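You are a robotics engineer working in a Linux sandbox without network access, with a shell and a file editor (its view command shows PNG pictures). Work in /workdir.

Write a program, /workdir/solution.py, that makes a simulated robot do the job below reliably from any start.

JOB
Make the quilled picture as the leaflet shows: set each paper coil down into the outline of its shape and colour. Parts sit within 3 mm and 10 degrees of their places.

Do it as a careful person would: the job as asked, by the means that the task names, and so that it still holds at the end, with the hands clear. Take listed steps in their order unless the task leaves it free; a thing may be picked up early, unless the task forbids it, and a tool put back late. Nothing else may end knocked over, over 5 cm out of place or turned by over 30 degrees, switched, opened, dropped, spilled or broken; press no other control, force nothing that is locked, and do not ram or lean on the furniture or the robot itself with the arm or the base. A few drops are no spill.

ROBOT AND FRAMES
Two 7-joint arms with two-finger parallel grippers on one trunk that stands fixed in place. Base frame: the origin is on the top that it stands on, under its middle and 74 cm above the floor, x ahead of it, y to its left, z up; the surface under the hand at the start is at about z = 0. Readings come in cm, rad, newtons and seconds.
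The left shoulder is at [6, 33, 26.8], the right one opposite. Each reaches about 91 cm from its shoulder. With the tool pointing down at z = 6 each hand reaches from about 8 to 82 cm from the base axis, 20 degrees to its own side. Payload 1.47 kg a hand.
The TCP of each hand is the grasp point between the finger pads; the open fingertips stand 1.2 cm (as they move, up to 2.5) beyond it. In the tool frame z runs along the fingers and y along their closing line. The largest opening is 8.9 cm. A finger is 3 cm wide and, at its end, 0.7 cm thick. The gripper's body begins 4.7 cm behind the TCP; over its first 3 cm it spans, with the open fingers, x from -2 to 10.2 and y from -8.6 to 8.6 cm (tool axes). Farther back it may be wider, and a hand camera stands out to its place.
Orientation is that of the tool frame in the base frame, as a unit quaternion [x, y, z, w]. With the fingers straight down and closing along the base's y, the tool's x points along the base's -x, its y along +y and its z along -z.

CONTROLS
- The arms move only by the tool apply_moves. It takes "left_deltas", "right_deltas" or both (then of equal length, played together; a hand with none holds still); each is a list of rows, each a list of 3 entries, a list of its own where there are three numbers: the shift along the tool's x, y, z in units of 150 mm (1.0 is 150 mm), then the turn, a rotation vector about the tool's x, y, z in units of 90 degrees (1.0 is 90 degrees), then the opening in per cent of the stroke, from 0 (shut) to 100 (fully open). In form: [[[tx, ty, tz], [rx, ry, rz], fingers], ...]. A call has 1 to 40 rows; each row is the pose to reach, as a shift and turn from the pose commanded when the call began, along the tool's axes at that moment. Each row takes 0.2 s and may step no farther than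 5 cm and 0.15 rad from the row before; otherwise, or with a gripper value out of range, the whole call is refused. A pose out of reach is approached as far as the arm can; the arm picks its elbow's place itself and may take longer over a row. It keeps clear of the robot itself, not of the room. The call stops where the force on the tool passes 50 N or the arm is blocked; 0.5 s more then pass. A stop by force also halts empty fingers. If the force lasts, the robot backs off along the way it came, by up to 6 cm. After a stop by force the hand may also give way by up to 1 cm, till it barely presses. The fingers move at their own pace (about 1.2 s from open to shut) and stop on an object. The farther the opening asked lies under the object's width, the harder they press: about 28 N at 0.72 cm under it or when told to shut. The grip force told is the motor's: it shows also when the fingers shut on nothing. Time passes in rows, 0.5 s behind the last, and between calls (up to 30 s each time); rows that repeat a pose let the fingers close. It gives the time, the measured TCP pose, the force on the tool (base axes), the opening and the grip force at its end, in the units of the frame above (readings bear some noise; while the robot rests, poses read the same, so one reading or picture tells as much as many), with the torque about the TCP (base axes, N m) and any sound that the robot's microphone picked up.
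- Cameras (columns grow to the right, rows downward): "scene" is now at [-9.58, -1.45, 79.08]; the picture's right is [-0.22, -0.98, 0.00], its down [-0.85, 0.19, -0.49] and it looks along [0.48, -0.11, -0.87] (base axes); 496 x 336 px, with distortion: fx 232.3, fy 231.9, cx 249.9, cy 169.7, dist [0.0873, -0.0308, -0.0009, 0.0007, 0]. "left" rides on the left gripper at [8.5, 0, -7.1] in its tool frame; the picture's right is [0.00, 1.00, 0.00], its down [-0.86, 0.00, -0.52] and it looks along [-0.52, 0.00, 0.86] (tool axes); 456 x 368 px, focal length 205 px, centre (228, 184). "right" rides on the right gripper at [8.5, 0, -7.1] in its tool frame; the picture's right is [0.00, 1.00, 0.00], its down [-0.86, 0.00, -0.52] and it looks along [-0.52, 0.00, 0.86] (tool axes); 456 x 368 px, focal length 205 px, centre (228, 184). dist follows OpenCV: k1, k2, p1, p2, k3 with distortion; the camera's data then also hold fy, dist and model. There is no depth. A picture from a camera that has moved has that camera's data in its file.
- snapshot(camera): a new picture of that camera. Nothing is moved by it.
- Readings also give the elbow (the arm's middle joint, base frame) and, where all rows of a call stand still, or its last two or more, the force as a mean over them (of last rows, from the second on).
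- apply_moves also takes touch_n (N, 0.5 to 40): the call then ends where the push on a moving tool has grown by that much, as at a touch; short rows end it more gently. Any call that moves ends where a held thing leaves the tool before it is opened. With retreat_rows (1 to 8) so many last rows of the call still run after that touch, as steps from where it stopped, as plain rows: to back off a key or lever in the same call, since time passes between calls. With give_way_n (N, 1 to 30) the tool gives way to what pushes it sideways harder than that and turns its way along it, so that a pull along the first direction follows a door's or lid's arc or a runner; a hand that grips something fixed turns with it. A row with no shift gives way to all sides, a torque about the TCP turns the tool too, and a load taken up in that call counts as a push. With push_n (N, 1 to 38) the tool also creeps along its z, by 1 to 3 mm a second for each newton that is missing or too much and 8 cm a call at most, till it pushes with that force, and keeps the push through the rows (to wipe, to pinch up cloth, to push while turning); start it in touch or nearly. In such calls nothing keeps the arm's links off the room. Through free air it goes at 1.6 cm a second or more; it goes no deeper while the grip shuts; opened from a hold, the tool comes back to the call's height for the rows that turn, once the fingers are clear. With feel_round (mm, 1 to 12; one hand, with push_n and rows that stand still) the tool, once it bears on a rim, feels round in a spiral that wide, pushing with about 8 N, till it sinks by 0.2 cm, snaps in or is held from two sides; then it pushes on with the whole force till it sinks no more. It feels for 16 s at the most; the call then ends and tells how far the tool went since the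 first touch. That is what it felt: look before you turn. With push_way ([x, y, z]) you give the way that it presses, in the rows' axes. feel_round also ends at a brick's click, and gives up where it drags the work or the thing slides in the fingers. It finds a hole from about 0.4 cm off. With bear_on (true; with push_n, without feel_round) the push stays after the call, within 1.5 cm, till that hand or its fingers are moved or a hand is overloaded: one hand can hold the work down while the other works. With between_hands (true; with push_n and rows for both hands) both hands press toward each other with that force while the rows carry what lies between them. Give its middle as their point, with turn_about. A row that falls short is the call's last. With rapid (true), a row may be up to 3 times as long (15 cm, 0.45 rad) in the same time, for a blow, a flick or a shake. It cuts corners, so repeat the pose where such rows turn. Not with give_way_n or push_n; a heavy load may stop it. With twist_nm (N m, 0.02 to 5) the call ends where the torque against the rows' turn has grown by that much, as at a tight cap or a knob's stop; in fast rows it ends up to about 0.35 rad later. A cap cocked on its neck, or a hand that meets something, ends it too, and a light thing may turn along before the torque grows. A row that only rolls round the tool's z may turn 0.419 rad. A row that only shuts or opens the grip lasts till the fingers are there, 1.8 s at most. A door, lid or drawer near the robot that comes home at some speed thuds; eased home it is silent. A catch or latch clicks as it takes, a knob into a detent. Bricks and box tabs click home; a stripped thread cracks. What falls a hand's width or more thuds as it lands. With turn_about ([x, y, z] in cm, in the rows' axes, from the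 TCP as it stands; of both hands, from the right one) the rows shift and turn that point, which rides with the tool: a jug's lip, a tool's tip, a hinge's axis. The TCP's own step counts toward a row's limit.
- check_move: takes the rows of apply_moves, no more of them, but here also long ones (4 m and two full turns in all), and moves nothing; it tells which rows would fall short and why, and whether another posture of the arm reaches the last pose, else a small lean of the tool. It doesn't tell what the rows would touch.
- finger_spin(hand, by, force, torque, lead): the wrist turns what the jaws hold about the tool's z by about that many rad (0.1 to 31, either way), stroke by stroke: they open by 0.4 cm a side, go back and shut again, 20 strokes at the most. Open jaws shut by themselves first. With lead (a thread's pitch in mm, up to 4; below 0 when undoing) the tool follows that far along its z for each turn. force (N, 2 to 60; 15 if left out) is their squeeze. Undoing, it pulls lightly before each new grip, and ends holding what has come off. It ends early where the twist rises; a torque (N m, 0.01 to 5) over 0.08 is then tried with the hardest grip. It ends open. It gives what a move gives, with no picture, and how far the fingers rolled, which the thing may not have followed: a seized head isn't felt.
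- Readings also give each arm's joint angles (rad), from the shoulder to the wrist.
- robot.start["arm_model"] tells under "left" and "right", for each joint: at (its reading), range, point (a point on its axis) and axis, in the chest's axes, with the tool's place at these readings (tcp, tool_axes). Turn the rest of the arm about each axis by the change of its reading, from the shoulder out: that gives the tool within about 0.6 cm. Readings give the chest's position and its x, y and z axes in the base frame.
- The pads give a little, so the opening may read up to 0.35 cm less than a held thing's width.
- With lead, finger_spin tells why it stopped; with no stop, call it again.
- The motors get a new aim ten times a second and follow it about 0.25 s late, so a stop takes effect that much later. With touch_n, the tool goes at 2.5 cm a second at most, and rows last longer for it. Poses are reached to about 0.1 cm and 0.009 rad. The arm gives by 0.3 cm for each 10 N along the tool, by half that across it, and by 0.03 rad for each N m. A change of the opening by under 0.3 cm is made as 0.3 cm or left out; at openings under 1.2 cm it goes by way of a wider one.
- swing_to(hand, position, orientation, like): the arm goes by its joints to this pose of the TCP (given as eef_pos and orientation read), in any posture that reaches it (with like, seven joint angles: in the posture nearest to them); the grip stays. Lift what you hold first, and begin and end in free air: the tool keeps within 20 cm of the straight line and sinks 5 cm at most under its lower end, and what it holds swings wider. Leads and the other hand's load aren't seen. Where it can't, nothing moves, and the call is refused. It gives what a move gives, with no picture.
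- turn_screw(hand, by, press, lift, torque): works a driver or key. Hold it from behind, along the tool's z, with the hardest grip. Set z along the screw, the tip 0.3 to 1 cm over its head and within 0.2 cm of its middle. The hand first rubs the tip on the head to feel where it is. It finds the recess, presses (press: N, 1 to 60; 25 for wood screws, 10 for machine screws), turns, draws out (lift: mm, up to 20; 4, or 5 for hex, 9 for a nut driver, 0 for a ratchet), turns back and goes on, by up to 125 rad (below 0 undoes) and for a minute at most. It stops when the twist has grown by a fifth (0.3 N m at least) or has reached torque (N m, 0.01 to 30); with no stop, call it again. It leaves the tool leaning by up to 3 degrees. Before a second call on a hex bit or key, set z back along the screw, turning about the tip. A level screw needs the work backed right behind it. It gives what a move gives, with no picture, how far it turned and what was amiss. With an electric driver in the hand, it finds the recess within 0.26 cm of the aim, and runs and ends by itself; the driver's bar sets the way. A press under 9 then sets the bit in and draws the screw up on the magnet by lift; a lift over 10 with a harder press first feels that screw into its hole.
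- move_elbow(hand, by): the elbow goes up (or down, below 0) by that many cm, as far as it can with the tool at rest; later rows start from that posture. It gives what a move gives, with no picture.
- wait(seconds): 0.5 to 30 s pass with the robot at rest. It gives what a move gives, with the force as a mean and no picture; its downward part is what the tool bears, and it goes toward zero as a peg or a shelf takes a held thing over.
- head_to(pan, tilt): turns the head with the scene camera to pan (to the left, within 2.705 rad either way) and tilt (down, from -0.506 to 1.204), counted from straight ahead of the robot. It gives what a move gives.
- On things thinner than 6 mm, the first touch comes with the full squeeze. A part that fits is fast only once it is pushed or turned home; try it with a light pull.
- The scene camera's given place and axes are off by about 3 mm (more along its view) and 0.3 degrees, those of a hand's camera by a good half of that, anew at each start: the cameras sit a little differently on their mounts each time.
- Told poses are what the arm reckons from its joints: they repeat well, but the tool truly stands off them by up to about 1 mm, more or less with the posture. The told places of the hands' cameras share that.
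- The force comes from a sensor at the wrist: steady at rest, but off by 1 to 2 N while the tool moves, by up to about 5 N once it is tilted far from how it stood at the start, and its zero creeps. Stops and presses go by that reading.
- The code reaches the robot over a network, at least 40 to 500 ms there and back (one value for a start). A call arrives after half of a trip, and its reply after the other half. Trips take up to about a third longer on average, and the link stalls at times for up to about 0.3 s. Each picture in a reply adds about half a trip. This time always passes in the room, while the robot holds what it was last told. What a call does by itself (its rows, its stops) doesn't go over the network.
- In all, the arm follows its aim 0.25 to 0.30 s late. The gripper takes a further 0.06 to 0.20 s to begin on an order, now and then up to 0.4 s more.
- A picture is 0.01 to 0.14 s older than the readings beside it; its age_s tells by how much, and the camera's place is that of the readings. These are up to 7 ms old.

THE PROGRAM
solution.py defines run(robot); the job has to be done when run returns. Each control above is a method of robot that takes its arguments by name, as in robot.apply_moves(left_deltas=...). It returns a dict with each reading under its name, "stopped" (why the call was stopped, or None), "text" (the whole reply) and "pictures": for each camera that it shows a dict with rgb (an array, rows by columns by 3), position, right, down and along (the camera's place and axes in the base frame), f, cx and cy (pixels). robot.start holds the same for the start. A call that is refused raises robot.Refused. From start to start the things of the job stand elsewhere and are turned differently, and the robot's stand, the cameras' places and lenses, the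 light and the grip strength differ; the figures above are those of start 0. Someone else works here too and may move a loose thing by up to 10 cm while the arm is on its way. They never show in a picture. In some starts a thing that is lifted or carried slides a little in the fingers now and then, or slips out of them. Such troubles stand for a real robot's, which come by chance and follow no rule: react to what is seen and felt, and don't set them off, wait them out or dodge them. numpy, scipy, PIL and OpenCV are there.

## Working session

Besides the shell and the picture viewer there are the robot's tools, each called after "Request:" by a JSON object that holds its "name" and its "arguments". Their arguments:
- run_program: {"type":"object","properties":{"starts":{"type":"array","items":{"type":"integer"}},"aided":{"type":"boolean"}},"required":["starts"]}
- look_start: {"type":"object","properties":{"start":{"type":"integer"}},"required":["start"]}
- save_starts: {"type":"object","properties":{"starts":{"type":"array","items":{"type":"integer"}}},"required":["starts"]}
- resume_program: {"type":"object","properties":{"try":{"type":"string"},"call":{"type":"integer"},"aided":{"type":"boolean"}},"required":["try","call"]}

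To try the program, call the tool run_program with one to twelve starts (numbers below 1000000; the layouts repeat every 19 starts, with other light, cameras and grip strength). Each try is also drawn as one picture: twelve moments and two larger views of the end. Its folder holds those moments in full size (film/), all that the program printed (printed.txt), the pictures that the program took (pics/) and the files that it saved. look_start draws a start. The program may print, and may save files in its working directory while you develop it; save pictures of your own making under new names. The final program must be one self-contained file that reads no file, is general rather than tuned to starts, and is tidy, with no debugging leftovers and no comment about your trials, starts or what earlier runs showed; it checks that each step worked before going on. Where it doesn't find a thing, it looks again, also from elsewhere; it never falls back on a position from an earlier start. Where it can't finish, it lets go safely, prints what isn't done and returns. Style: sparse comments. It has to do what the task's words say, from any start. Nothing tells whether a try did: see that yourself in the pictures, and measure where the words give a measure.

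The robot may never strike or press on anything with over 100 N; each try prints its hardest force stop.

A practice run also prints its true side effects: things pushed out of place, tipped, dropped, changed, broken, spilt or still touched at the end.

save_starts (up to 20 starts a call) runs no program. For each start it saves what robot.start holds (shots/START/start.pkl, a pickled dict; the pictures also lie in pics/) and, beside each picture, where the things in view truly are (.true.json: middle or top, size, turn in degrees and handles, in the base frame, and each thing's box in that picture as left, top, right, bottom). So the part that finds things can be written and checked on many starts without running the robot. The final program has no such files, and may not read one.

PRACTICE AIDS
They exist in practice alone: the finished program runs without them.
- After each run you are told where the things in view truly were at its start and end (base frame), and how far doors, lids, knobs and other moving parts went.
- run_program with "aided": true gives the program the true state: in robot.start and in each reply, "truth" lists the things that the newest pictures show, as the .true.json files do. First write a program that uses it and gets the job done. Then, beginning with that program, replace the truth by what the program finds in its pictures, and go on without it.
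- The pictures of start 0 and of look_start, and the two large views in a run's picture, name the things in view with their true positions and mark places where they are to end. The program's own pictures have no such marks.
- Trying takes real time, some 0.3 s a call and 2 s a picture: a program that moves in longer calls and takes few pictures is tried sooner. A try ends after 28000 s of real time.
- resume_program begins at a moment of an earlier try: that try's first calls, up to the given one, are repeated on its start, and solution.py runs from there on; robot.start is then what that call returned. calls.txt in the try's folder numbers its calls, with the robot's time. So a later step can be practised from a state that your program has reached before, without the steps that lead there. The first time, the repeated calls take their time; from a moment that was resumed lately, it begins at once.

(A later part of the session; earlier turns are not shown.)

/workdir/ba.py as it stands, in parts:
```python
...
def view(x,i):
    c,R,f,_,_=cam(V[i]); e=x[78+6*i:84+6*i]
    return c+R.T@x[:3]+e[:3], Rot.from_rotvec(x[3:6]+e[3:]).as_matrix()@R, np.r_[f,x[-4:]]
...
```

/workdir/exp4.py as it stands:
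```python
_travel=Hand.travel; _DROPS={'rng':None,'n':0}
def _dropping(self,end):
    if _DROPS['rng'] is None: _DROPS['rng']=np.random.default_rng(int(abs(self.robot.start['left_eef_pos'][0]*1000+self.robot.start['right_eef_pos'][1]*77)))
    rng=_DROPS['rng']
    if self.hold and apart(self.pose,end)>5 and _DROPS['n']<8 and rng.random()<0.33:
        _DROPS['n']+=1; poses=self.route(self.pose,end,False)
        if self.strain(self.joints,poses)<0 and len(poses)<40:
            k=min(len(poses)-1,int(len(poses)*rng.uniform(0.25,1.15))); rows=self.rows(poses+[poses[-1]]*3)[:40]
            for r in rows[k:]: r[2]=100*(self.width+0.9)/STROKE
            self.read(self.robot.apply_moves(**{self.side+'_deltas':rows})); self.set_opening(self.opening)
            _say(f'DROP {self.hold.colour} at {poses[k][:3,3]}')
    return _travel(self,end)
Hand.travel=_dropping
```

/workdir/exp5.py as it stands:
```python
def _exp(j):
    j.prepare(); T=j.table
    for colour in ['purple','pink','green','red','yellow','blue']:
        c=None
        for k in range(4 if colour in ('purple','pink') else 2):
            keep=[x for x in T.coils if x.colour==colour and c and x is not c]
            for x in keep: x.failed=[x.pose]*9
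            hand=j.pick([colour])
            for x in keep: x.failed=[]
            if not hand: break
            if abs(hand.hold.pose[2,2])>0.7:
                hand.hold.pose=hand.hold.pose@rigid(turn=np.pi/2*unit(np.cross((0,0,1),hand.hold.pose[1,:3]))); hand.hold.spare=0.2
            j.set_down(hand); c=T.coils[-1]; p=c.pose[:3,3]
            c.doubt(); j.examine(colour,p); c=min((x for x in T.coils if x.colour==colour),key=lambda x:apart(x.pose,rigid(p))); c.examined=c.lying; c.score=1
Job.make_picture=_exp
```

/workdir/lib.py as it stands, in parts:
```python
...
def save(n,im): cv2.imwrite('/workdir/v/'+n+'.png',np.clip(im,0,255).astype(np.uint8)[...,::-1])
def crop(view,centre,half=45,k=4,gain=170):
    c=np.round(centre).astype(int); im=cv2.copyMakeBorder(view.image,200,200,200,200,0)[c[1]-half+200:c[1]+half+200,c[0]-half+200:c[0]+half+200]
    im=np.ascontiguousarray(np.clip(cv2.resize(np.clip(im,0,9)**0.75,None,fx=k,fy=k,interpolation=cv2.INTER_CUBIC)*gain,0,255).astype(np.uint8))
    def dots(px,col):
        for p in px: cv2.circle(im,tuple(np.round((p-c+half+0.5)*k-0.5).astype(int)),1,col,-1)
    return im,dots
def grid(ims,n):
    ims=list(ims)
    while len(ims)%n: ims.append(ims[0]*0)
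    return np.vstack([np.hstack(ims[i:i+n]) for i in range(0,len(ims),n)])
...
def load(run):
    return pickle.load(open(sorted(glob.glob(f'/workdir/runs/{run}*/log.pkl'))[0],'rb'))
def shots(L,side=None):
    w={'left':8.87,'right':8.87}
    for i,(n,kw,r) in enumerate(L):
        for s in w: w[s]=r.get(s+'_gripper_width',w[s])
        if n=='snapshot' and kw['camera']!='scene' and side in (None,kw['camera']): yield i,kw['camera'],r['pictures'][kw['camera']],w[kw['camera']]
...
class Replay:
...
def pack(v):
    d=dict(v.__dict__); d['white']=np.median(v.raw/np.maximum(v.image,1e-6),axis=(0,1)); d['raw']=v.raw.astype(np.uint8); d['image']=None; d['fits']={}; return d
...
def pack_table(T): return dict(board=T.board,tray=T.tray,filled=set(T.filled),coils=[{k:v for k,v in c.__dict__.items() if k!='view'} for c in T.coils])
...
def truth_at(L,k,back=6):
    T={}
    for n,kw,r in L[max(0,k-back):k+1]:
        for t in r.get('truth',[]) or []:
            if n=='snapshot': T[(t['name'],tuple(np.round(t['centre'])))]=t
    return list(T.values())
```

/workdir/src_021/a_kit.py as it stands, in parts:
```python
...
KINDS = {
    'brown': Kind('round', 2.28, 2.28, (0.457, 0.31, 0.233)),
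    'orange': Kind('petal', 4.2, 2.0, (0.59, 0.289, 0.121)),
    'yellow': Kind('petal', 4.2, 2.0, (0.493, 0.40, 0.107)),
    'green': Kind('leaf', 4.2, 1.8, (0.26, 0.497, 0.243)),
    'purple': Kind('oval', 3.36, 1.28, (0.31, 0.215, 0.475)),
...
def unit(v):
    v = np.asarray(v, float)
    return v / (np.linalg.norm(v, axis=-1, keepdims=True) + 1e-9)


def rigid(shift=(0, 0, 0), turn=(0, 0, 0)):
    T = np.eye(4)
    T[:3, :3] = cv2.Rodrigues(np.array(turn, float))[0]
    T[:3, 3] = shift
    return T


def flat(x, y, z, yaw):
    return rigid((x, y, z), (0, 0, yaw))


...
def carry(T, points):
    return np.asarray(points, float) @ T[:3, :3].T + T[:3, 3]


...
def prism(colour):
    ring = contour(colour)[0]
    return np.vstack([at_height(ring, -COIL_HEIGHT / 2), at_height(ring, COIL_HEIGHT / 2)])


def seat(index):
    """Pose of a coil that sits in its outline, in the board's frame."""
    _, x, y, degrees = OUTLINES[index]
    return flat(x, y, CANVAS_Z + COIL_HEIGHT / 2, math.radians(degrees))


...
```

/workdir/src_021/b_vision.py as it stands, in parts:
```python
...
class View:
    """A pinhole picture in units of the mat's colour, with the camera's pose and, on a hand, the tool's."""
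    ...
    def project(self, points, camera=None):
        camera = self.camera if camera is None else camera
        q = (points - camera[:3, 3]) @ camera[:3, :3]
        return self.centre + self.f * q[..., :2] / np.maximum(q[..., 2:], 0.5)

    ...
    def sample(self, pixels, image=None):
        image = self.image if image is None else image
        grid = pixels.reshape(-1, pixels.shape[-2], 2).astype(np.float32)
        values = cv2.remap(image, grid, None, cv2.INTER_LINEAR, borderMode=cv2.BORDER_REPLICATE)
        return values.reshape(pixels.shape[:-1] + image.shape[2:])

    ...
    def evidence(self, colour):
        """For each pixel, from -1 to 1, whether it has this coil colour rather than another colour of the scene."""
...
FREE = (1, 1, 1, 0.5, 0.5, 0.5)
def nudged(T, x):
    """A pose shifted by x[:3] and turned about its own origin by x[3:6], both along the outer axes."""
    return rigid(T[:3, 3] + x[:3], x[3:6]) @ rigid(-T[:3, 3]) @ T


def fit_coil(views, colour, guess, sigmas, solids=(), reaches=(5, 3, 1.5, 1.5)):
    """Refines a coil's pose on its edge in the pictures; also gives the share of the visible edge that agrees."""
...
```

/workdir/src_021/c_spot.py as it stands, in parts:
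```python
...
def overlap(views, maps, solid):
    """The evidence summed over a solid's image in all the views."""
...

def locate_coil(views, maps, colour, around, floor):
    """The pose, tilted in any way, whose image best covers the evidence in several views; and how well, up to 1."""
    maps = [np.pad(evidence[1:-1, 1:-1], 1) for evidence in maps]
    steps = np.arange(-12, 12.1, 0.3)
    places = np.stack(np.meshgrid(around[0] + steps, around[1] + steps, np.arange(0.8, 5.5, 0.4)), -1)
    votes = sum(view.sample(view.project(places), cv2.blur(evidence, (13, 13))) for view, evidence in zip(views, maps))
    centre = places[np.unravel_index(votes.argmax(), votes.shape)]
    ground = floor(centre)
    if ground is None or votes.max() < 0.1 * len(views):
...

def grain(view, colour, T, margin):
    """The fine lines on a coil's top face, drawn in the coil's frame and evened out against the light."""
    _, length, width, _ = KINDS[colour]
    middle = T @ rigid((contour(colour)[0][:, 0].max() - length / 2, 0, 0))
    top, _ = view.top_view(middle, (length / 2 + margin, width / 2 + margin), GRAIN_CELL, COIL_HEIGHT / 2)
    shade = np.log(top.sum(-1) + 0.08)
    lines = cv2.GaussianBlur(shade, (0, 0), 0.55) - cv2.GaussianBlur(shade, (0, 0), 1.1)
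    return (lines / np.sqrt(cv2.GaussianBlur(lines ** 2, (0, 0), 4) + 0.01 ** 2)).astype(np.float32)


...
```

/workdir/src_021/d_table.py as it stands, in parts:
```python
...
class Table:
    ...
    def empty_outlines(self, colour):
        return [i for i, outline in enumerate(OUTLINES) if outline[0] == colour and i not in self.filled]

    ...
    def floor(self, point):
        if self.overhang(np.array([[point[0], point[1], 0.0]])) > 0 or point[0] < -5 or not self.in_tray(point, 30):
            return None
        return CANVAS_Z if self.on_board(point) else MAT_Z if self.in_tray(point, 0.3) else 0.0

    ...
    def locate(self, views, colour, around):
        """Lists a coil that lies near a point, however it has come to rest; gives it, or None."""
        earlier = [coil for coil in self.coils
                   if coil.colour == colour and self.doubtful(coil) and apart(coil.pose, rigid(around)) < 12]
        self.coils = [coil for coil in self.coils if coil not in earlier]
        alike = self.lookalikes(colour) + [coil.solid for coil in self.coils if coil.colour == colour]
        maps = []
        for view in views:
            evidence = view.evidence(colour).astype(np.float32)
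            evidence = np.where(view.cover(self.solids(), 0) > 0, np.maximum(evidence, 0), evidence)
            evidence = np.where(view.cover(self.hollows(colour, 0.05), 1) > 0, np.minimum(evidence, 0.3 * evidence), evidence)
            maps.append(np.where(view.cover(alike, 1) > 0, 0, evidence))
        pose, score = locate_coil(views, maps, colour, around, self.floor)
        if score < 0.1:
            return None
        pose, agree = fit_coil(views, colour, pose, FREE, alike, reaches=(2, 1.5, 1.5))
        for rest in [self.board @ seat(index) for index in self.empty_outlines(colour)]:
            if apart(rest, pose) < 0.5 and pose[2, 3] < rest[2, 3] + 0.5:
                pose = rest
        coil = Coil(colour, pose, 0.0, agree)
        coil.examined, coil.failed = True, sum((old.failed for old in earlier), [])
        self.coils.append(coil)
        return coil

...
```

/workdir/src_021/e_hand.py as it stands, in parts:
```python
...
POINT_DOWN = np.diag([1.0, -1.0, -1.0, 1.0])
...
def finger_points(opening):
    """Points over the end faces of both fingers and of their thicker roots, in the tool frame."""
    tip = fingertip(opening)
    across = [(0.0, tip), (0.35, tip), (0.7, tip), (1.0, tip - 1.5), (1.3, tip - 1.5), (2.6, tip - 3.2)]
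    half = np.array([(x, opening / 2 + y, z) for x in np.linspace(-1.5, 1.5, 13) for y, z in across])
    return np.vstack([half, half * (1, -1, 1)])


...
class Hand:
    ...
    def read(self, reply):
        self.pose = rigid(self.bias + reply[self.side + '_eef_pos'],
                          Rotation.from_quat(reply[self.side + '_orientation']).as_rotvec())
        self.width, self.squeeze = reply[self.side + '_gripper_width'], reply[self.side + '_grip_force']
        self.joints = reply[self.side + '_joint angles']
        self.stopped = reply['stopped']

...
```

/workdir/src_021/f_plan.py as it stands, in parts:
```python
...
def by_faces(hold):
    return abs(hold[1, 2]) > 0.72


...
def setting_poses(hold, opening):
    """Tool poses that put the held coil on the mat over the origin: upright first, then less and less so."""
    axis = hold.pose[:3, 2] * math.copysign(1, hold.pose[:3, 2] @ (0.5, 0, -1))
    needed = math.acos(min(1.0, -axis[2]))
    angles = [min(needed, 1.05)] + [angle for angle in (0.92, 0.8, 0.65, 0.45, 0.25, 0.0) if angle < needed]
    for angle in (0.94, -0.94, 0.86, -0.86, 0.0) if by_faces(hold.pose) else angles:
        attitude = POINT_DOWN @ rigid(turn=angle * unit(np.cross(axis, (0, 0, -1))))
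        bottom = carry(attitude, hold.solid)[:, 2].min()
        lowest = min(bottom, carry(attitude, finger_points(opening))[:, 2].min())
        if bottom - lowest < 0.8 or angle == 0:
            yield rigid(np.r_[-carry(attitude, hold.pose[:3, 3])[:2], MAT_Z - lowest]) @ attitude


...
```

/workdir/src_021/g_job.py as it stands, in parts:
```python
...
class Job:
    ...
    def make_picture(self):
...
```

```bash
cd /workdir && cat src/b_vision.py
```

```text
# ---------------------------------------------------------------- pictures

def camera_pose(picture):
    axes = np.array([picture['right'], picture['down'], picture['along']], float).T
    T = rigid(picture['position'])
    T[:3, :3] = Rotation.from_matrix(axes).as_matrix()
    return T


class View:
    """A pinhole picture in units of the mat's colour, with the camera's pose and, on a hand, the tool's."""

    def __init__(self, picture, white, correction=np.eye(4), opening=None):
        rgb = np.asarray(picture['rgb'])
        self.f = float(picture['f'])
        self.centre = np.array([picture['cx'] - 0.5, picture['cy'] - 0.5])
        if picture.get('dist') is not None:
            lens = np.array([[self.f, 0, self.centre[0]], [0, picture.get('fy', self.f), self.centre[1]], [0, 0, 1]])
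            ideal = lens.copy()
            ideal[1, 1] = self.f
            rgb = cv2.undistort(rgb, lens, np.array(picture['dist'], float), None, ideal)
        self.raw = rgb.astype(np.float32)
        self.image = self.raw / np.float32(white)
        self.told = camera_pose(picture)
        self.camera = self.told @ correction
        self.tool = None
        self.fits = {}
        self.hand = np.zeros(rgb.shape[:2], np.uint8)
        if opening is not None:
            self.tool = self.told @ inverse(CAMERA_MOUNT)
            self.hand[330:] = 1
            self.paint(self.hand, [carry(self.tool, b) for b in finger_boxes(opening)])

    def from_tool(self):
        """The same picture with everything counted in the tool's frame."""
        view = copy.copy(self)
        view.camera, view.tool = inverse(self.tool) @ self.camera, np.eye(4)
        return view

    def project(self, points, camera=None):
        camera = self.camera if camera is None else camera
        q = (points - camera[:3, 3]) @ camera[:3, :3]
        return self.centre + self.f * q[..., :2] / np.maximum(q[..., 2:], 0.5)

    def ground(self, pixels, z):
        rays = np.c_[(np.reshape(pixels, (-1, 2)) - self.centre) / self.f, np.ones(np.size(pixels) // 2)]
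        rays = rays @ self.camera[:3, :3].T
        return self.camera[:3, 3] + rays * ((z - self.camera[2, 3]) / np.minimum(rays[:, 2:], -0.02))

    def sample(self, pixels, image=None):
        image = self.image if image is None else image
        grid = pixels.reshape(-1, pixels.shape[-2], 2).astype(np.float32)
        values = cv2.remap(image, grid, None, cv2.INTER_LINEAR, borderMode=cv2.BORDER_REPLICATE)
        return values.reshape(pixels.shape[:-1] + image.shape[2:])

    def paint(self, mask, solids, origin=(0, 0)):
        for solid in solids:
            pixels = np.clip(self.project(solid) - origin, -2000, 2000)
            cv2.fillConvexPoly(mask, cv2.convexHull(np.round(pixels * 16).astype(np.int32)), 1, shift=4)
        return mask

    def cover(self, solids=(), margin=2):
        """Mask of what the hand and the given solids hide."""
        mask = self.paint(self.hand.copy(), solids)
        return cv2.dilate(mask, np.ones((2 * margin + 1,) * 2, np.uint8))

    def clear(self, pixels, mask, border=4):
        rows, cols = mask.shape
        u, v = np.round(np.clip(pixels, -1, 1e4)).astype(int).T
        inside = (u >= border) & (u < cols - border) & (v >= border) & (v < rows - border)
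        return inside & (mask[v.clip(0, rows - 1), u.clip(0, cols - 1)] == 0)

    def top_view(self, frame, half, cell, z):
        """The plane z seen from above; columns run along the frame's x and rows along its y."""
        xs, ys = (np.arange(-round(h / cell), round(h / cell) + 1) * cell for h in half)
        grid = np.stack(np.broadcast_arrays(xs[None], ys[:, None], z), -1)
        pixels = self.project(carry(frame, grid))
        seen = self.clear(pixels.reshape(-1, 2), self.hand, 1).reshape(grid.shape[:2])
        return self.sample(pixels), seen

    def evidence(self, colour):
        """For each pixel, from -1 to 1, whether it has this coil colour rather than another colour of the scene."""
        if not self.fits:
            smooth = cv2.GaussianBlur(self.image, (0, 0), 0.6)
            tints = {name: kind.tint for name, kind in KINDS.items()} | dict(enumerate((GREY, CANVAS, WOOD, RIM)))
            self.fits.update({name: likeness(smooth, tint, 0.05, 0.012) for name, tint in tints.items()})
            shaded = likeness(smooth, SHADED_BROWN, 0.05, 0.012) * np.clip((0.9 - smooth.sum(-1)) / 0.3, 0, 1)
            self.fits['brown'] = np.maximum(self.fits['brown'], shaded)
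        own, rival = self.fits[colour], np.max([fit for name, fit in self.fits.items() if name != colour], 0)
        return (own - rival) / (own + rival + 0.02)


def likeness(colours, tint, spread, noise=0.025):
    """Near 1 where a colour is the tint in any light; very dark colours fit every tint."""
    along = colours @ unit(tint).astype(np.float32)
    off = np.maximum((colours ** 2).sum(-1) - along ** 2, 0)
    return np.exp(-0.5 * off / (spread * np.abs(along) + noise) ** 2)


def robust_fit(residuals, sigmas, start=None, steps=4):
    """Least squares over pixel residuals with outliers weighted down and the parameters tied to zero by sigmas."""
    sigmas = np.asarray(sigmas, float)
    x = np.zeros(len(sigmas)) if start is None else start.copy()
    for step in range(steps):
        r = residuals(x)
        J = np.stack([(residuals(x + 1e-4 * e) - r) / 1e-4 for e in np.eye(len(x))], 1)
        scale = max(0.45, 1.5 * np.median(np.abs(r)))
        w = 1 / (1 + (r / scale) ** 2) / max(1.0, scale)
        x -= np.linalg.solve(J.T @ (J * w[:, None]) + np.diag(sigmas ** -2), J.T @ (w * r) + x / sigmas ** 2)
    return x


def peak(scores, offsets):
    rows = np.arange(len(scores))
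    k = scores.argmax(1).clip(1, len(offsets) - 2)
    before, best, after = scores[rows, k - 1], scores[rows, k], scores[rows, k + 1]
    fraction = np.clip(0.5 * (before - after) / np.minimum(before - 2 * best + after, -1e-9), -1, 1)
    return offsets[k] + fraction * (offsets[1] - offsets[0]), best


# ---------------------------------------------------------------- board and tray

CANVAS_GLARE = 1.35  # pixels by which the bright canvas shows beyond its edge


def opponent(image):
    total = image.sum(-1) + 0.1
    return np.stack([(image[..., 0] - image[..., 1]) / total, (image[..., 1] - image[..., 2]) / total,
                     0.15 * np.log(total)], -1).astype(np.float32)


@lru_cache(maxsize=None)
def board_pattern(cell):
    half = np.array(BOARD_SIZE) / 2
    size = int(round(np.hypot(*half) / 0.05))
    image = np.zeros((2 * size + 1, 2 * size + 1, 3), np.float32)

    def fill(points, tint, level):
        cv2.fillConvexPoly(image, np.round(points[:, :2] / 0.05 + size).astype(np.int32), [c * level for c in tint])
    for inset, tint, level in ((0, FRAME, 1.1), (FRAME_WIDTH, CANVAS, 3.4)):
        x, y = half - inset
        fill(box(-x, x, -y, y, 0, 0)[:4], tint, level)
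    for index, (colour, *_) in enumerate(OUTLINES):
        fill(carry(seat(index), contour(colour, 0.3)[0]), RIM, 2.0)
        fill(carry(seat(index), contour(colour)[0]), KINDS[colour].tint, 1.7)
    return cv2.GaussianBlur(image, (0, 0), 0.7 * cell / 0.05), size


def search_board(view, around, reach, cell, yaws):
    """The board's pose that best matches its whole pattern, and the match from 0 to 1."""
    pattern, size = board_pattern(cell)
    nx, ny = (int(s / 2 / cell) for s in BOARD_SIZE)
    grid = np.stack(np.meshgrid(np.arange(-nx, nx + 1), np.arange(-ny, ny + 1)), -1) * cell / 0.05 + size
    template = opponent(cv2.remap(pattern, grid.astype(np.float32), None, cv2.INTER_LINEAR))
    best = (flat(around[0], around[1], 0, 0), -1.0)
    for yaw in yaws:
        frame = flat(around[0], around[1], 0, yaw)
        top, seen = view.top_view(frame, (nx * cell + reach, ny * cell + reach), cell, RIM_Z - 0.2)
        if not seen.any():
            continue
        top = opponent(top)
        top[~seen] = top[seen].mean(0)
        scores = cv2.matchTemplate(top, template, cv2.TM_CCOEFF_NORMED)
        _, score, _, place = cv2.minMaxLoc(scores)
        if score > best[1]:
            x, y = (np.array(place) - (np.array(scores.shape[::-1]) - 1) / 2) * cell
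            best = (frame @ rigid((x, y, 0)), score)
    return best


def fan(board, degrees, step):
    return heading(board) + np.radians(np.arange(-degrees, degrees + 0.1, step))


def track_board(view, board):
    """The board's pose in a close picture, sought near its last known one and, failing that, farther afield."""
    found, match = search_board(view, board[:2, 3], 2.5, 0.15, fan(board, 3, 1))
    if match < 0.6:
        rough, _ = search_board(view, board[:2, 3], 13, 0.3, fan(board, 45, 3))
        found, _ = max((found, match), search_board(view, rough[:2, 3], 1.0, 0.15, fan(rough, 3, 1)), key=lambda f: f[1])
    return found


def canvas_white(view, board):
    """The picture's value of a neutral grey, judged from the bare canvas."""
    spots = [(x, y, CANVAS_Z) for x in np.arange(1.8, 11, 0.5) for y in (-0.6, -1.1, -1.6)]
    spots += [(x, y, CANVAS_Z) for x in (1.4, 1.9) for y in np.arange(-8, 8, 0.5)]
    pixels = view.project(carry(board, spots))
    pixels = pixels[view.clear(pixels, view.hand)]
    if len(pixels) < 10:
        return None
    values = view.sample(pixels, view.raw)
    lit = values[(values.sum(1) >= np.percentile(values.sum(1), 30)) & (values.max(1) < 250)]
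    return np.median(lit if len(lit) > 5 else values, 0) / (3.5 * np.array(CANVAS))


def rim_matches(view, board, mask, reach):
    """Where the rims' tops show near their expected places: model points, pixels, normals and the count looked for."""
    points, normals = rim_lines()
    pixels, across = image_normals(view, board, points, normals)
    half = np.abs(((view.project(carry(board, points + RIM_HALF * normals)) - pixels) * across).sum(1))
    keep = view.clear(pixels, mask, 8) & (half > 0.95)
    points, pixels, across, half = points[keep], pixels[keep], across[keep], half[keep, None]
    if not len(points):
        return points, pixels, across, 0
    offsets = np.arange(-reach, reach + 0.01, 0.25)

    def colours(shift):
        return view.sample(pixels[:, None] + across[:, None] * (offsets + shift)[..., None])
    middle, left, right = colours(0 * half), colours(-half - 0.8), colours(half + 0.8)
    steps = np.linalg.norm(colours(0.8 - half) - left, axis=-1) * np.linalg.norm(colours(half - 0.8) - right, axis=-1)
    brighter = middle.sum(-1) > np.minimum(left.sum(-1), right.sum(-1))
    shift, score = peak(np.sqrt(steps) * likeness(middle, RIM, 0.06) * brighter, offsets)
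    found = score > 0.04
    return points[found], (pixels + across * shift[:, None])[found], across[found], len(points)


def step_middle(view, pixels, normals, shift):
    """Refines the shifts to where the colour is half way from one side of an edge to the other."""
    window = np.arange(-2.5, 2.51, 0.5)
    for _ in range(2):
        profile = view.sample(pixels[:, None] + normals[:, None] * (shift[:, None] + window)[..., None])
        inner, outer = profile[:, :3].mean(1), profile[:, -3:].mean(1)
        share = ((profile - outer[:, None]) * (inner - outer)[:, None]).sum(-1)
        share /= ((inner - outer) ** 2).sum(-1)[:, None] + 1e-6
        shift = shift + np.clip(share[:, 2:-2].clip(0, 1).sum(1) * 0.5 - 1.75, -0.7, 0.7)
    return shift


def both_sides(view, pixels, normals, reach):
    """Shifts along the normals, and for each of them the colours just before and just behind."""
    offsets = np.arange(-reach - 2.5, reach + 2.51, 0.5)
    profile = view.sample(pixels[:, None] + normals[:, None] * offsets[:, None])
    n = len(offsets) - 10
    return (offsets[5:-5], *(sum(profile[:, k:k + n] for k in ks) / 3 for ks in ((1, 2, 3), (7, 8, 9))))


def rectangle(size, step):
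    """Points along the sides of a rectangle about the origin, and their outward normals."""
    x, y = np.array(size) / 2
    sides = [((s * x, t, 0), (s, 0, 0)) for s in (1, -1) for t in np.arange(step - y, y - step / 2, step)]
    sides += [((t, s * y, 0), (0, s, 0)) for s in (1, -1) for t in np.arange(step - x, x - step / 2, step)]
    return np.array(sides).transpose(1, 0, 2)


def image_normals(view, T, points, normals):
    """The pixels of points on level edges, and the directions square to those edges in the picture."""
    pixels = view.project(carry(T, points))
    along = unit(view.project(carry(T, points + 0.01 * np.cross((0, 0, 1), normals))) - pixels)
    return pixels, np.c_[-along[:, 1], along[:, 0]]


def frame_matches(view, board, mask, reach):
    """Where the canvas shows to end at the frame: model points, pixels, normals and the count looked for."""
    points, normals = rectangle(np.subtract(BOARD_SIZE, 2 * FRAME_WIDTH), 0.4)
    wall_hidden = ((carry(inverse(board), view.camera[:3, 3]) - points) * normals).sum(1) > 0
    points[:, 2] = np.where(wall_hidden, FRAME_Z, CANVAS_Z)
    pixels, across = image_normals(view, board, points, normals)
    pixels = pixels + CANVAS_GLARE * across
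    keep = view.clear(pixels - 3 * across, mask, 8) & view.clear(pixels + 3 * across, mask, 8)
    points, pixels, across = points[keep], pixels[keep], across[keep]
    if not len(points):
        return points, pixels, across, 0
    offsets, inner, outer = both_sides(view, pixels, across, reach)
    shift, score = peak(np.log((inner[..., 2] + 0.03) / (outer[..., 2] + 0.03)) * likeness(inner, CANVAS, 0.1), offsets)
    pixels = pixels + across * (step_middle(view, pixels, across, shift)[:, None] - CANVAS_GLARE)
    found = score > 0.3
    return points[found], pixels[found], across[found], len(points)


def misfit(view, T, match, camera=None):
    points, pixels, normals = match[:3]
    return ((view.project(carry(T, points), camera) - pixels) * normals).sum(1)


def board_matches(view, board, mask, reach):
    rims, frame = rim_matches(view, board, mask, reach), frame_matches(view, board, mask, reach)
    return [np.vstack(pair) for pair in zip(rims[:3], frame[:3])], rims, frame


def fit_board(view, guess, mask):
    """Refines the board's pose in one picture; gives None unless both its rims and its frame agree with that."""
    x = np.zeros(6)
    for reach in (5, 2.5, 1.5):
        match, *parts = board_matches(view, guess @ rigid(x[:3], x[3:]), mask, reach)
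        if len(match[0]) < 40:
            return None
        x = robust_fit(lambda x: misfit(view, guess @ rigid(x[:3], x[3:]), match), (1, 1, 0.08, 0.003, 0.003, 0.1), x)
    board = guess @ rigid(x[:3], x[3:])
    agreeing = [(np.abs(misfit(view, board, part)) < 0.6).sum() for part in parts]
    return board if all(count + 4 >= 0.28 * part[3] for count, part in zip(agreeing, parts)) else None


def level(board):
    return flat(board[0, 3], board[1, 3], 0, heading(board))


def fit_mount(views, boards):
    """The error of a hand camera's told pose, from pictures of the board taken at several turns of the wrist."""
    matches = [board_matches(v, b, v.cover((), 3), 1.5)[0] for v, b in zip(views, boards)]
    start = level(boards[0])

    def residuals(x):
        board, correction = start @ flat(x[6], x[7], 0, x[8]), rigid(x[:3], x[3:6])
        return np.concatenate([misfit(v, board, m, v.told @ correction) for v, m in zip(views, matches)])
    x = robust_fit(residuals, (0.2, 0.2, 0.2, 0.002, 0.001, 0.001, 2, 2, 0.1), steps=10)
    return rigid(x[:3], x[3:6]), start @ flat(x[6], x[7], 0, x[8])


def greyness(image):
    return likeness(image, GREY, 0.05) - likeness(image, WOOD, 0.07)


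def search_tray(view, board):
    cell, reach = 0.3, 14.0
    nx, ny = (int(s / 2 / cell) for s in TRAY_SIZE)
    template = np.full((2 * ny + 17, 2 * nx + 17), -1, np.float32)
    template[8:-8, 8:-8] = 0
    template[9:-9, 9:-9] = 1
    template[17:-17, 17:-17] = 0
    best = (None, -np.inf)
    for yaw in np.radians(np.arange(-20, 20.1, 1)):
        frame = flat(board[0, 3], board[1, 3], 0, yaw)
        top, seen = view.top_view(frame, ((nx + 8) * cell + reach, (ny + 8) * cell + reach), cell, 1.0)
        scores = cv2.matchTemplate((greyness(top) * seen).astype(np.float32), template, cv2.TM_CCORR)
        _, score, _, place = cv2.minMaxLoc(scores)
        if score > best[1]:
            x, y = (np.array(place) - (np.array(scores.shape[::-1]) - 1) / 2) * cell
            best = (frame @ rigid((x, y, 0)), score)
    return best[0]


def fit_tray(views, guess):
    """Refines the tray's pose on the line where the grey mat meets its wooden rim."""
    points, normals = rectangle(TRAY_SIZE, 1.0)
    offsets = np.arange(-1.6, 1.61, 0.05)
    rows = []
    for view in views:
        eye = carry(inverse(guess), view.camera[:3, 3])
        line = points.copy()
        line[:, 2] = np.where(((eye - points) * normals).sum(1) > 0, TRAY_RIM_Z, MAT_Z)
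        pixels = view.project(carry(guess, line[:, None] + normals[:, None] * offsets[:, None]))
        keep = view.clear(pixels[:, 0], view.hand) & view.clear(pixels[:, -1], view.hand)
        keep &= np.linalg.norm(pixels[:, 0] - pixels[:, -1], axis=1) > 12
        if keep.any():
            grey = greyness(view.sample(pixels[keep]))
            step = np.r_[np.ones(8), 0, -np.ones(8)][None] / 8
            shift, score = peak(cv2.filter2D(grey, -1, step)[:, 8:-8], offsets[8:-8])
            rows.append(np.c_[(line[keep] + normals[keep] * shift[:, None]), line[keep], normals[keep]][score > 0.7])
    rows = np.vstack(rows) if rows else np.zeros((0, 9))
    if len(rows) < 20:
        return guess
    x = robust_fit(lambda x: 5 * ((carry(flat(x[0], x[1], 0, x[2]), rows[:, 3:6]) - rows[:, :3]) * rows[:, 6:]).sum(1),
                   (0.5, 0.5, 0.01), steps=8)
    return guess @ flat(x[0], x[1], 0, x[2])


# ---------------------------------------------------------------- coils

def silhouette(view, colour, T):
    """Model points along the edge of a coil's image, with their pixels and outward normals."""
    corners = prism(colour)
    pixels = view.project(carry(T, corners))
    ring = cv2.convexHull(pixels.astype(np.float32), returnPoints=False)[:, 0]
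    ring = np.r_[ring, ring[0]]
    sides = np.diff(pixels[ring], axis=0)
    arc = np.r_[0, np.cumsum(np.linalg.norm(sides, axis=1))]
    count = int(np.clip(arc[-1] / 1.5, 16, 160))
    stations = (np.arange(count) + 0.5) * arc[-1] / count
    points = np.stack([np.interp(stations, arc, c) for c in corners[ring].T], 1)
    sides = unit(sides[np.searchsorted(arc, stations).clip(1, len(sides)) - 1])
    return points, view.project(carry(T, points)), np.c_[sides[:, 1], -sides[:, 0]]


def edge_matches(view, colour, T, mask, reach):
    """Where the coil's edge shows near its expected place: model points, pixels, normals and the count looked for."""
    points, pixels, normals = silhouette(view, colour, T)
    keep = view.clear(pixels, mask)
    points, pixels, normals = points[keep], pixels[keep], normals[keep]
    if not len(points):
        return points, pixels, normals, 0
    offsets, inner, outer = both_sides(view, pixels, normals, reach)
    tint = KINDS[colour].tint
    contrast = np.linalg.norm(inner - outer, axis=-1) / (np.linalg.norm(inner + outer, axis=-1) + 0.15)
    score = np.sqrt(contrast) * likeness(inner, tint, 0.09) * (1 - 0.85 * likeness(outer, tint, 0.06))
    shift, best = peak(score, offsets)
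    pixels = pixels + normals * step_middle(view, pixels, normals, shift)[:, None]
    found = best > 0.12
    return points[found], pixels[found], normals[found], len(points)


LEVEL = (1, 1, 0.01, 1e-4, 1e-4, 0.5)
FREE = (1, 1, 1, 0.5, 0.5, 0.5)


def nudged(T, x):
    """A pose shifted by x[:3] and turned about its own origin by x[3:6], both along the outer axes."""
    return rigid(T[:3, 3] + x[:3], x[3:6]) @ rigid(-T[:3, 3]) @ T


def fit_coil(views, colour, guess, sigmas, solids=(), reaches=(5, 3, 1.5, 1.5)):
    """Refines a coil's pose on its edge in the pictures; also gives the share of the visible edge that agrees."""
    masks = [view.cover(solids) for view in views]
    sigmas, x = np.r_[sigmas, 0.08], np.zeros(7)
    if KINDS[colour].form == 'round' and lean(guess) < 0.1:
        sigmas[5] = 1e-4

    def residuals(x):
        return np.concatenate([misfit(v, nudged(guess, x), m) + x[6] for v, m in zip(views, matches)])
    for reach in reaches:
        matches = [edge_matches(v, colour, nudged(guess, x), m, reach) for v, m in zip(views, masks)]
        if sum(len(m[0]) for m in matches) < 10:
            return guess, 0.0
        x = robust_fit(residuals, sigmas, x, 3)
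    return nudged(guess, x), (np.abs(residuals(x)) < 0.8).sum() / sum(m[3] for m in matches)
```

```bash
cd /workdir && cat > tt.py <<'E'
import pickle,numpy as np,sys,glob
np.set_printoptions(precision=2,suppress=True,linewidth=200)
L=pickle.load(open(glob.glob(f'runs/{sys.argv[1]}*/log.pkl')[0],'rb')); col=sys.argv[2]; side=sys.argv[3]
for i in range(int(sys.argv[4]),int(sys.argv[5])+1):
    n,kw,r=L[i]
    p=r.get(side+'_eef_pos')
    t=[(x['centre'],x['yaw'],x['tilt'],x['foot_top_z']) for x in r.get('truth',[]) or [] if col in str(x.get('name'))]
    if p: last=p
    t=sorted(t,key=lambda x:np.linalg.norm(np.subtract(x[0],last)))[:1] if 'last' in dir() else t
    print(i,n[:8],[(len(v) if isinstance(v,list) else v) for k,v in kw.items()],p or '',r.get(side+'_gripper_width',''),r.get(side+'_grip_force',''),'ST' if r.get('stopped') else '',t)
E
python3 tt.py 021_start1 red left 226 260; python3 tt.py 021_start1 green left 190 218
```

```text
226 apply_mo [1] [30.71, 32.62, 3.38] 1.83 0.1  []
227 apply_mo [6] [31.49, 31.3, 7.84] 1.89 0.0  []
228 apply_mo [7, True] [29.69, 34.18, 9.49] 7.01 0.2  []
229 snapshot ['left']     []
230 apply_mo [9, True] [29.69, 34.16, 9.53] 7.01 0.0  []
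231 snapshot ['left']     []
232 apply_mo [9, True] [29.59, 34.19, 9.48] 7.01 0.2  []
233 snapshot ['left']     []
234 check_mo [7]     []
235 apply_mo [3, True] [29.03, 34.86, 7.8] 2.76 0.0  []
236 snapshot ['left']     []
237 check_mo [7]     []
238 apply_mo [6, 6] [29.12, 34.8, 3.77] 2.76 0.0  []
239 apply_mo [1] [29.06, 34.81, 3.84] 1.67 16.2  []
240 snapshot ['left']     []
241 check_mo [7]     []
242 apply_mo [39, False] [30.64, 32.37, 7.73] 1.67 16.3  []
243 snapshot ['left']     []
244 apply_mo [16, 4] [30.68, 32.27, 3.34] 1.67 16.8 ST []
245 apply_mo [1] [30.61, 32.35, 3.37] 1.89 0.0  []
246 apply_mo [6] [31.29, 31.04, 7.84] 1.92 0.1  []
247 apply_mo [7, True] [29.62, 34.19, 9.44] 7.01 0.0  []
248 snapshot ['left']     []
249 apply_mo [9, True] [29.69, 34.19, 9.44] 7.01 0.1  []
250 snapshot ['left']     []
251 apply_mo [9, True] [29.69, 34.17, 9.49] 7.01 0.0  []
252 snapshot ['left']     []
253 check_mo [7]     []
254 apply_mo [3] [30.56, 34.24, 12.56] 3.07 0.2  []
255 swing_to ['left', 3, 7, 4] [30.54, 34.27, 12.51] 3.07 0.1  []
256 apply_mo [4, True] [27.04, 25.74, 7.83] 3.07 0.0  []
257 snapshot ['left']     []
258 check_mo [7]     []
259 apply_mo [6, 6] [27.05, 25.62, 3.81] 3.07 0.1  []
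260 apply_mo [1] [27.01, 25.64, 3.77] 2.01 18.1  []
190 apply_mo [9, True] [31.2, 37.25, 9.52] 7.04 0.0  [([30.6, 37.9, 1.3], -151.0, 0, [0.5, 2.1])]
191 snapshot ['left']     [([30.6, 37.9, 1.3], -151.0, 0, [0.5, 2.1])]
192 apply_mo [9, True] [31.19, 37.15, 9.46] 7.04 0.0  [([30.6, 37.9, 1.3], -151.0, 0, [0.5, 2.1])]
193 snapshot ['left']     [([30.6, 37.9, 1.3], -151.0, 0, [0.5, 2.1])]
194 apply_mo [9, True] [31.12, 37.13, 9.48] 7.04 0.1  [([30.6, 37.9, 1.3], -151.0, 0, [0.5, 2.1])]
195 snapshot ['left']     [([30.6, 37.9, 1.3], -151.0, 0, [0.5, 2.1])]
196 apply_mo [10, True] [30.7, 37.97, 7.8] 2.91 0.1  [([30.6, 37.9, 1.3], -151.0, 0, [0.5, 2.1])]
197 snapshot ['left']     [([30.6, 37.9, 1.3], -151.0, 0, [0.5, 2.1])]
198 apply_mo [6, 6] [30.68, 37.96, 3.89] 2.91 0.1  [([30.6, 37.9, 1.3], -151.0, 0, [0.5, 2.1])]
199 apply_mo [1] [30.68, 37.98, 3.88] 1.8 18.3  [([30.6, 37.9, 1.3], -151.0, 0, [0.5, 2.1])]
200 snapshot ['left']     [([30.6, 37.9, 1.3], -151.0, 0, [0.5, 2.1])]
201 check_mo [7]     [([30.6, 37.9, 1.3], -151.0, 0, [0.5, 2.1])]
202 apply_mo [7] [30.68, 37.97, 12.48] 1.8 18.1  [([30.6, 37.9, 9.9], -151.0, 0, [9.1, 10.7])]
203 swing_to ['left', 3, 7, 4] [30.72, 38.0, 12.45] 1.8 17.9  [([30.7, 37.9, 9.9], -132.0, 0, [9.1, 10.7])]
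204 apply_mo [11, False] [28.18, 43.74, 7.86] 1.8 18.1  [([28.2, 41.6, 6.3], -180.0, 53, [5.1, 7.6])]
205 snapshot ['left']     [([28.2, 41.6, 6.3], -180.0, 54, [5.1, 7.5])]
206 apply_mo [16, 4] [28.16, 43.73, 3.37] 1.8 18.3 ST [([28.2, 41.7, 1.8], -180.0, 53, [0.6, 3.1])]
207 apply_mo [1] [28.15, 43.72, 3.4] 1.95 0.1  [([28.1, 40.8, 1.3], -180.0, 0, [0.5, 2.1])]
208 apply_mo [7] [28.11, 45.22, 7.76] 2.01 0.1  [([28.1, 40.8, 1.3], -180.0, 0, [0.5, 2.1])]
209 apply_mo [9, True] [28.18, 41.64, 9.54] 7.01 0.0  [([28.1, 40.8, 1.3], -180.0, 0, [0.5, 2.1])]
210 snapshot ['left']     [([28.1, 40.8, 1.3], -180.0, 0, [0.5, 2.1])]
211 apply_mo [9, True] [28.29, 41.63, 9.59] 7.01 0.1  [([28.1, 40.8, 1.3], -180.0, 0, [0.5, 2.1])]
212 snapshot ['left']     [([28.1, 40.8, 1.3], -180.0, 0, [0.5, 2.1])]
213 apply_mo [9, True] [28.2, 41.69, 9.52] 7.01 0.0  [([28.1, 40.8, 1.3], -180.0, 0, [0.5, 2.1])]
214 snapshot ['left']     [([28.1, 40.8, 1.3], -180.0, 0, [0.5, 2.1])]
215 check_mo [7]     [([28.1, 40.8, 1.3], -180.0, 0, [0.5, 2.1])]
216 apply_mo [10, True] [27.52, 34.02, 7.69] 2.76 0.1  [([28.1, 40.8, 1.3], -180.0, 0, [0.5, 2.1])]
217 snapshot ['left']     [([28.1, 40.8, 1.3], -180.0, 0, [0.5, 2.1])]
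218 check_mo [7]     [([28.1, 40.8, 1.3], -180.0, 0, [0.5, 2.1])]
```

```bash
cd /workdir && sed -i 's#{sys.argv\[1\]}\*#{sys.argv[1]}#' tt.py && python3 tt.py 021_start1 green left 194 218 | grep -v snap; cat > t60.py <<'E'
from lib import *
L=pickle.load(open('runs/021_start1/log.pkl','rb')); cal=pickle.load(open('runs/021_start1/cal.pkl','rb'))
ims=[]
for i,side,p,w in shots(L):
    if i in (197,199,201,233,235,237,239,241,244):
        v=View(p,cal[side][0],cal[side][1],w); c=np.array((32.5,42,1.3)) if i<210 else np.array((28.7,31.4,1.3))
        ims.append(crop(v,v.project(c),50,3)[0]); print(i)
save('a',grid(ims,3))
E
python3 t60.py
```

```text
194 apply_mo [1] [32.6, 43.51, 3.38] 1.96 0.1  [([32.6, 41.2, 1.7], 1.0, 48, [0.3, 3.0])]
195 apply_mo [6] [32.57, 44.95, 7.76] 2.0 0.1  [([32.5, 42.0, 1.4], 0.0, 90, [0.5, 2.3])]
196 apply_mo [9, True] [32.49, 41.5, 9.57] 6.97 0.0  [([32.5, 42.0, 1.4], 0.0, 90, [0.5, 2.3])]
198 apply_mo [9, True] [32.46, 41.55, 9.46] 6.97 0.0  [([32.5, 42.0, 1.4], 0.0, 90, [0.5, 2.3])]
200 apply_mo [9, True] [32.49, 41.48, 9.52] 6.97 0.2  [([32.5, 42.0, 1.4], 0.0, 90, [0.5, 2.3])]
202 apply_mo [10, True] [32.45, 42.05, 7.82] 2.95 0.1  [([32.5, 42.0, 1.4], 0.0, 90, [0.5, 2.3])]
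204 apply_mo [6, 6] [32.48, 42.0, 3.9] 2.95 0.1  [([32.5, 42.0, 1.4], 0.0, 90, [0.5, 2.3])]
205 apply_mo [1] [32.5, 42.01, 3.95] 1.6 16.1  [([32.5, 42.0, 1.5], 2.0, 90, [0.6, 2.4])]
207 check_mo [7]     [([32.5, 42.0, 1.5], 2.0, 90, [0.6, 2.4])]
208 apply_mo [13, False] [32.59, 43.49, 7.75] 1.6 16.6  [([32.6, 41.5, 6.3], 0.0, 144, [5.1, 7.5])]
210 apply_mo [16, 4] [32.54, 43.44, 3.29] 1.6 16.6 ST [([32.6, 41.5, 1.8], 0.0, 143, [0.6, 3.0])]
211 apply_mo [1] [32.51, 43.48, 3.33] 1.8 0.0  [([32.6, 40.5, 1.4], 0.0, 90, [0.4, 2.4])]
212 apply_mo [7] [32.5, 44.92, 7.76] 1.84 0.0  [([32.6, 40.5, 1.4], 0.0, 90, [0.4, 2.4])]
213 apply_mo [9, True] [32.55, 41.53, 9.52] 7.0 0.1  [([32.6, 40.5, 1.4], 0.0, 90, [0.4, 2.4])]
215 apply_mo [9, True] [32.39, 41.47, 9.47] 7.0 0.0  [([32.6, 40.5, 1.4], 0.0, 90, [0.4, 2.4])]
217 apply_mo [9, True] [32.53, 41.59, 9.48] 7.0 0.1  [([32.6, 40.5, 1.4], 0.0, 90, [0.4, 2.4])]
197
199
201
233
235
237
244
```

View /workdir/v/a.png

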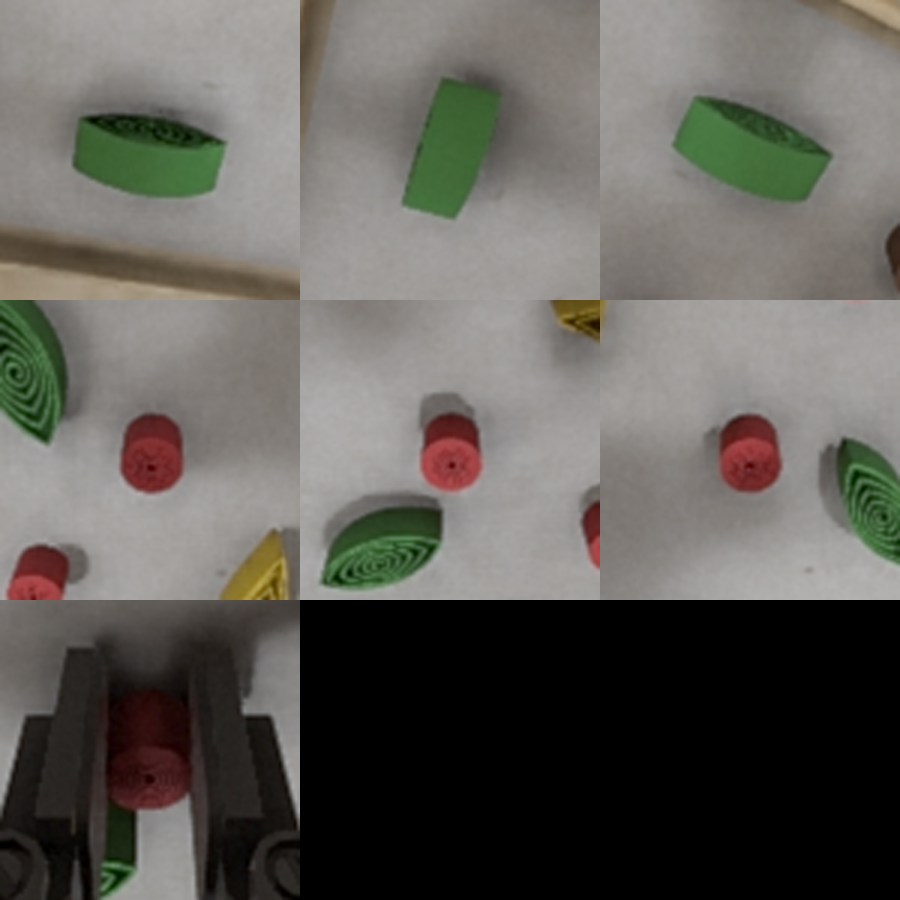

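```bash
cd /workdir && python3 - <<'E'
import re
s=open('src/c_spot.py').read()
old=s[s.index("def locate_coil"):s.index("def grain")]
new='''def likely_poses(views, maps, colour, around, floor):
    """Poses, tilted in any way, whose images best cover the evidence in several views; each with how well, up to 1."""
    maps = [np.pad(evidence[1:-1, 1:-1], 1) for evidence in maps]
    steps = np.arange(-12, 12.1, 0.3)
    places = np.stack(np.meshgrid(around[0] + steps, around[1] + steps, np.arange(0.8, 5.5, 0.4)), -1)
    votes = sum(view.sample(view.project(places), cv2.blur(evidence, (13, 13))) for view, evidence in zip(views, maps))
    centre = places[np.unravel_index(votes.argmax(), votes.shape)]
    ground = floor(centre)
    if ground is None or votes.max() < 0.1 * len(views):
        return
    middle = prism(colour).mean(0) * 0.5
    scale = sum(np.linalg.norm(centre - view.camera[:3, 3]) ** -2 * view.f ** 2 for view in views)
    random = np.random.default_rng(0)

    def merit(T):
        solid = carry(T, prism(colour) - middle)
        return overlap(views, maps, solid) / scale - max(0.0, ground - solid[:, 2].min())

    def climb(T, count, reach):
        best = merit(T)
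        for size in np.geomspace(reach, reach / 4, count):
            trial = nudged(T, size * random.normal(size=6) * (random.random(6) < 0.6))
            best, T = max((best, T), (merit(trial), trial), key=lambda option: option[0])
        return T
    for tilt in np.radians([0, 30, 60, 90]):
        poses = [flat(*centre, spin) @ rigid(turn=(tilt, 0, 0)) @ flat(0, 0, 0, yaw - spin)
                 for spin in np.radians(np.arange(0, 360 if tilt else 1, 30))
                 for yaw in np.radians(np.arange(0, 1 if KINDS[colour].form == 'round' else 360, 30))]
        for keep, count, reach in ((7, 40, 0.3), (2, 130, 0.2), (1, 160, 0.08)):
            poses = [climb(T, count, reach) for T in sorted(poses, key=merit)[-keep:]]
        T = poses[0] @ rigid(-middle, (0 if poses[0][2, 2] > 0 else np.pi, 0, 0))
        solid = carry(T, prism(colour))
        yield T, overlap(views, maps, solid) / max(1.0, overlap(views, [np.ones_like(m) for m in maps], solid))


'''
open('src/c_spot.py','w').write(s.replace(old,new))
s=open('src/d_table.py').read()
old=s[s.index("        pose, score = locate_coil("):s.index("        for rest in [self.board @ seat(index) for index in self.empty_outlines(colour)]:")]
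new='''        fits = [(*fit_coil(views, colour, pose, FREE, alike, reaches=(2, 1.5, 1.5)), cover)
                for pose, cover in likely_poses(views, maps, colour, around, self.floor) if cover > 0.1]
        if not fits:
            return None
        pose, agree, _ = max(fits, key=lambda fit: fit[1] + fit[2])
'''
open('src/d_table.py','w').write(s.replace(old,new))
s=open('src/f_plan.py').read()
old=s[s.index("    for angle in (0.94, -0.94"):s.index("            yield rigid(np.r_[-carry(attitude")]
new='''    rolls = [side * angle for angle in (0.94, 0.9, 0.86, 0.8) for side in (1, -1)] + [0.0]
    angles, fall = (rolls, 0.08) if by_faces(hold.pose) else (angles, 0.8)
    for angle in angles:
        attitude = POINT_DOWN @ rigid(turn=angle * unit(np.cross(axis, (0, 0, -1))))
        bottom = carry(attitude, hold.solid)[:, 2].min()
        lowest = min(bottom, carry(attitude, finger_points(opening))[:, 2].min())
        if bottom - lowest < fall or angle == 0:
'''
open('src/f_plan.py','w').write(s.replace(old,new))
E
ls runs; grep -n "locate" t5*.py | head; cat t58.py
```

```text
002_start0
003_start0
004_start0
005_start18
006_start2
007_start3
008_start3
008_start4
009_start3
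011_start0
011_start1
011_start12
011_start16
011_start4
011_start6
012_start0
013_start1
013_start12
013_start4
013_start6
014_start1
014_start12
014_start4
015_start1
016_start1
017_start1
017_start12
018_start1
019_start1
019_start12
020_start1
021_start1
021_start12
from lib import *
from t31 import setup
import time
from scipy.spatial import ConvexHull
rng=np.random.default_rng(int(sys.argv[1])); res=Counter(); t0=time.time(); bad=[]
def dense(c): b,t=c.solid.reshape(2,-1,3); ring=carry(c.pose,contour(c.colour,0,60)[0]); return np.vstack([ring+c.pose[:3,2]*z for z in np.linspace(-.8,.8,5)])
for n in range(int(sys.argv[2])):
    s=rng.integers(19); T,H=setup(s); k=rng.integers(19)
    for i in range(k+1):
        c=next((c for c in T.coils if c.colour==OUTLINES[i][0]),None)
        if c: T.coils.remove(c)
        if i<k: T.filled.add(i)
    colour=OUTLINES[k][0]; blocks=T.obstacles()
    while True:
        p=carry(T.tray,(rng.uniform(-12,12),rng.uniform(-28,28),0)); lying=rng.random()<.6; z=(2.7 if rng.random()<.6 or not lying else 2.2) if T.on_board(p) else .5
        P=resting_poses(colour,lying); c=Coil(colour,rigid(p+(0,0,z))@flat(0,0,0,rng.uniform(0,7))@P[0]); c.examined=lying or z>1
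        if min(b.gap(dense(c)+(0,0,.02+.5*(z==2.2))) for b in blocks)>0: break
    T.coils.append(c); P=Planner(T); g,_=P.grasp([c],H); t=False
    kind=('lying' if lying else 'up')+(' board' if z>1 else ' mat')
    gap=g and min(clearance(P.obstacles,g.tool,o,c) for o in (g.width,g.opening))
    out='topple' if t else 'none' if g is None else 'tight' if gap<LEAST_GAP else 'hard' if g.cost>20 else 'ok'
    if out=='none': out+='+nb' if P.grasp([o for o in T.coils if 0<apart(o.pose,c.pose)<5],H)[0] else ''; bad.append((s,k,colour,kind,carry(inverse(T.board),c.pose[:3,3]).round(1)))
    if g and lying and not t:
        h=g.hand; T.coils.remove(c); h.pose=g.tool; h.width=g.width; h.hold=Hold(colour,g.hold,False,None); P=Planner(T); tool=P.spot(h,H,[])
        res['spot '+('none' if tool is None else f'{math.degrees(lean(tool)):.0f}')]+=1
    res[kind+' '+out]+=1
print(sorted(res.items()),bad,time.time()-t0)
```

```bash
cd /workdir && cat > t61.py <<'E'
from lib import *
def _say(*a): pass
run_,exp=sys.argv[1:3]
exec(open(exp).read())
out=[]; _loc=Table.locate
def loc(self,views,colour,around):
    rec=dict(table=pack_table(self),views=[pack(v) for v in views],colour=colour,around=around,k=R.k)
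    c=_loc(self,views,colour,around); rec['old']=c and (c.pose,c.score)
    rec['truth']=[t for t in truth_at(L,R.k) if colour in t['name']]; out.append(rec); return c
Table.locate=loc
L=pickle.load(open(f'runs/{run_}/log.pkl','rb')); R=Replay(L); j=Job(R)
try: j.make_picture()
except End as e: print('end',e,R.k,len(L))
pickle.dump(out,open(f'/tmp/loc_{run_}.pkl','wb')); print(run_,len(out))
E
(SRC=src_021 python3 t61.py 021_start1 exp5.py; SRC=src_021 python3 t61.py 021_start12 exp5.py) & (for r in 1 12 4; do SRC=src_014 python3 t61.py 014_start$r exp4.py; done); wait
```

```text
021_start1 18
021_start12 16
end stop 976 977
014_start1 56
end diverged at 950: snapshot vs apply_moves 949 956
014_start12 59
end diverged at 854: snapshot vs apply_moves 853 855
014_start4 42
```

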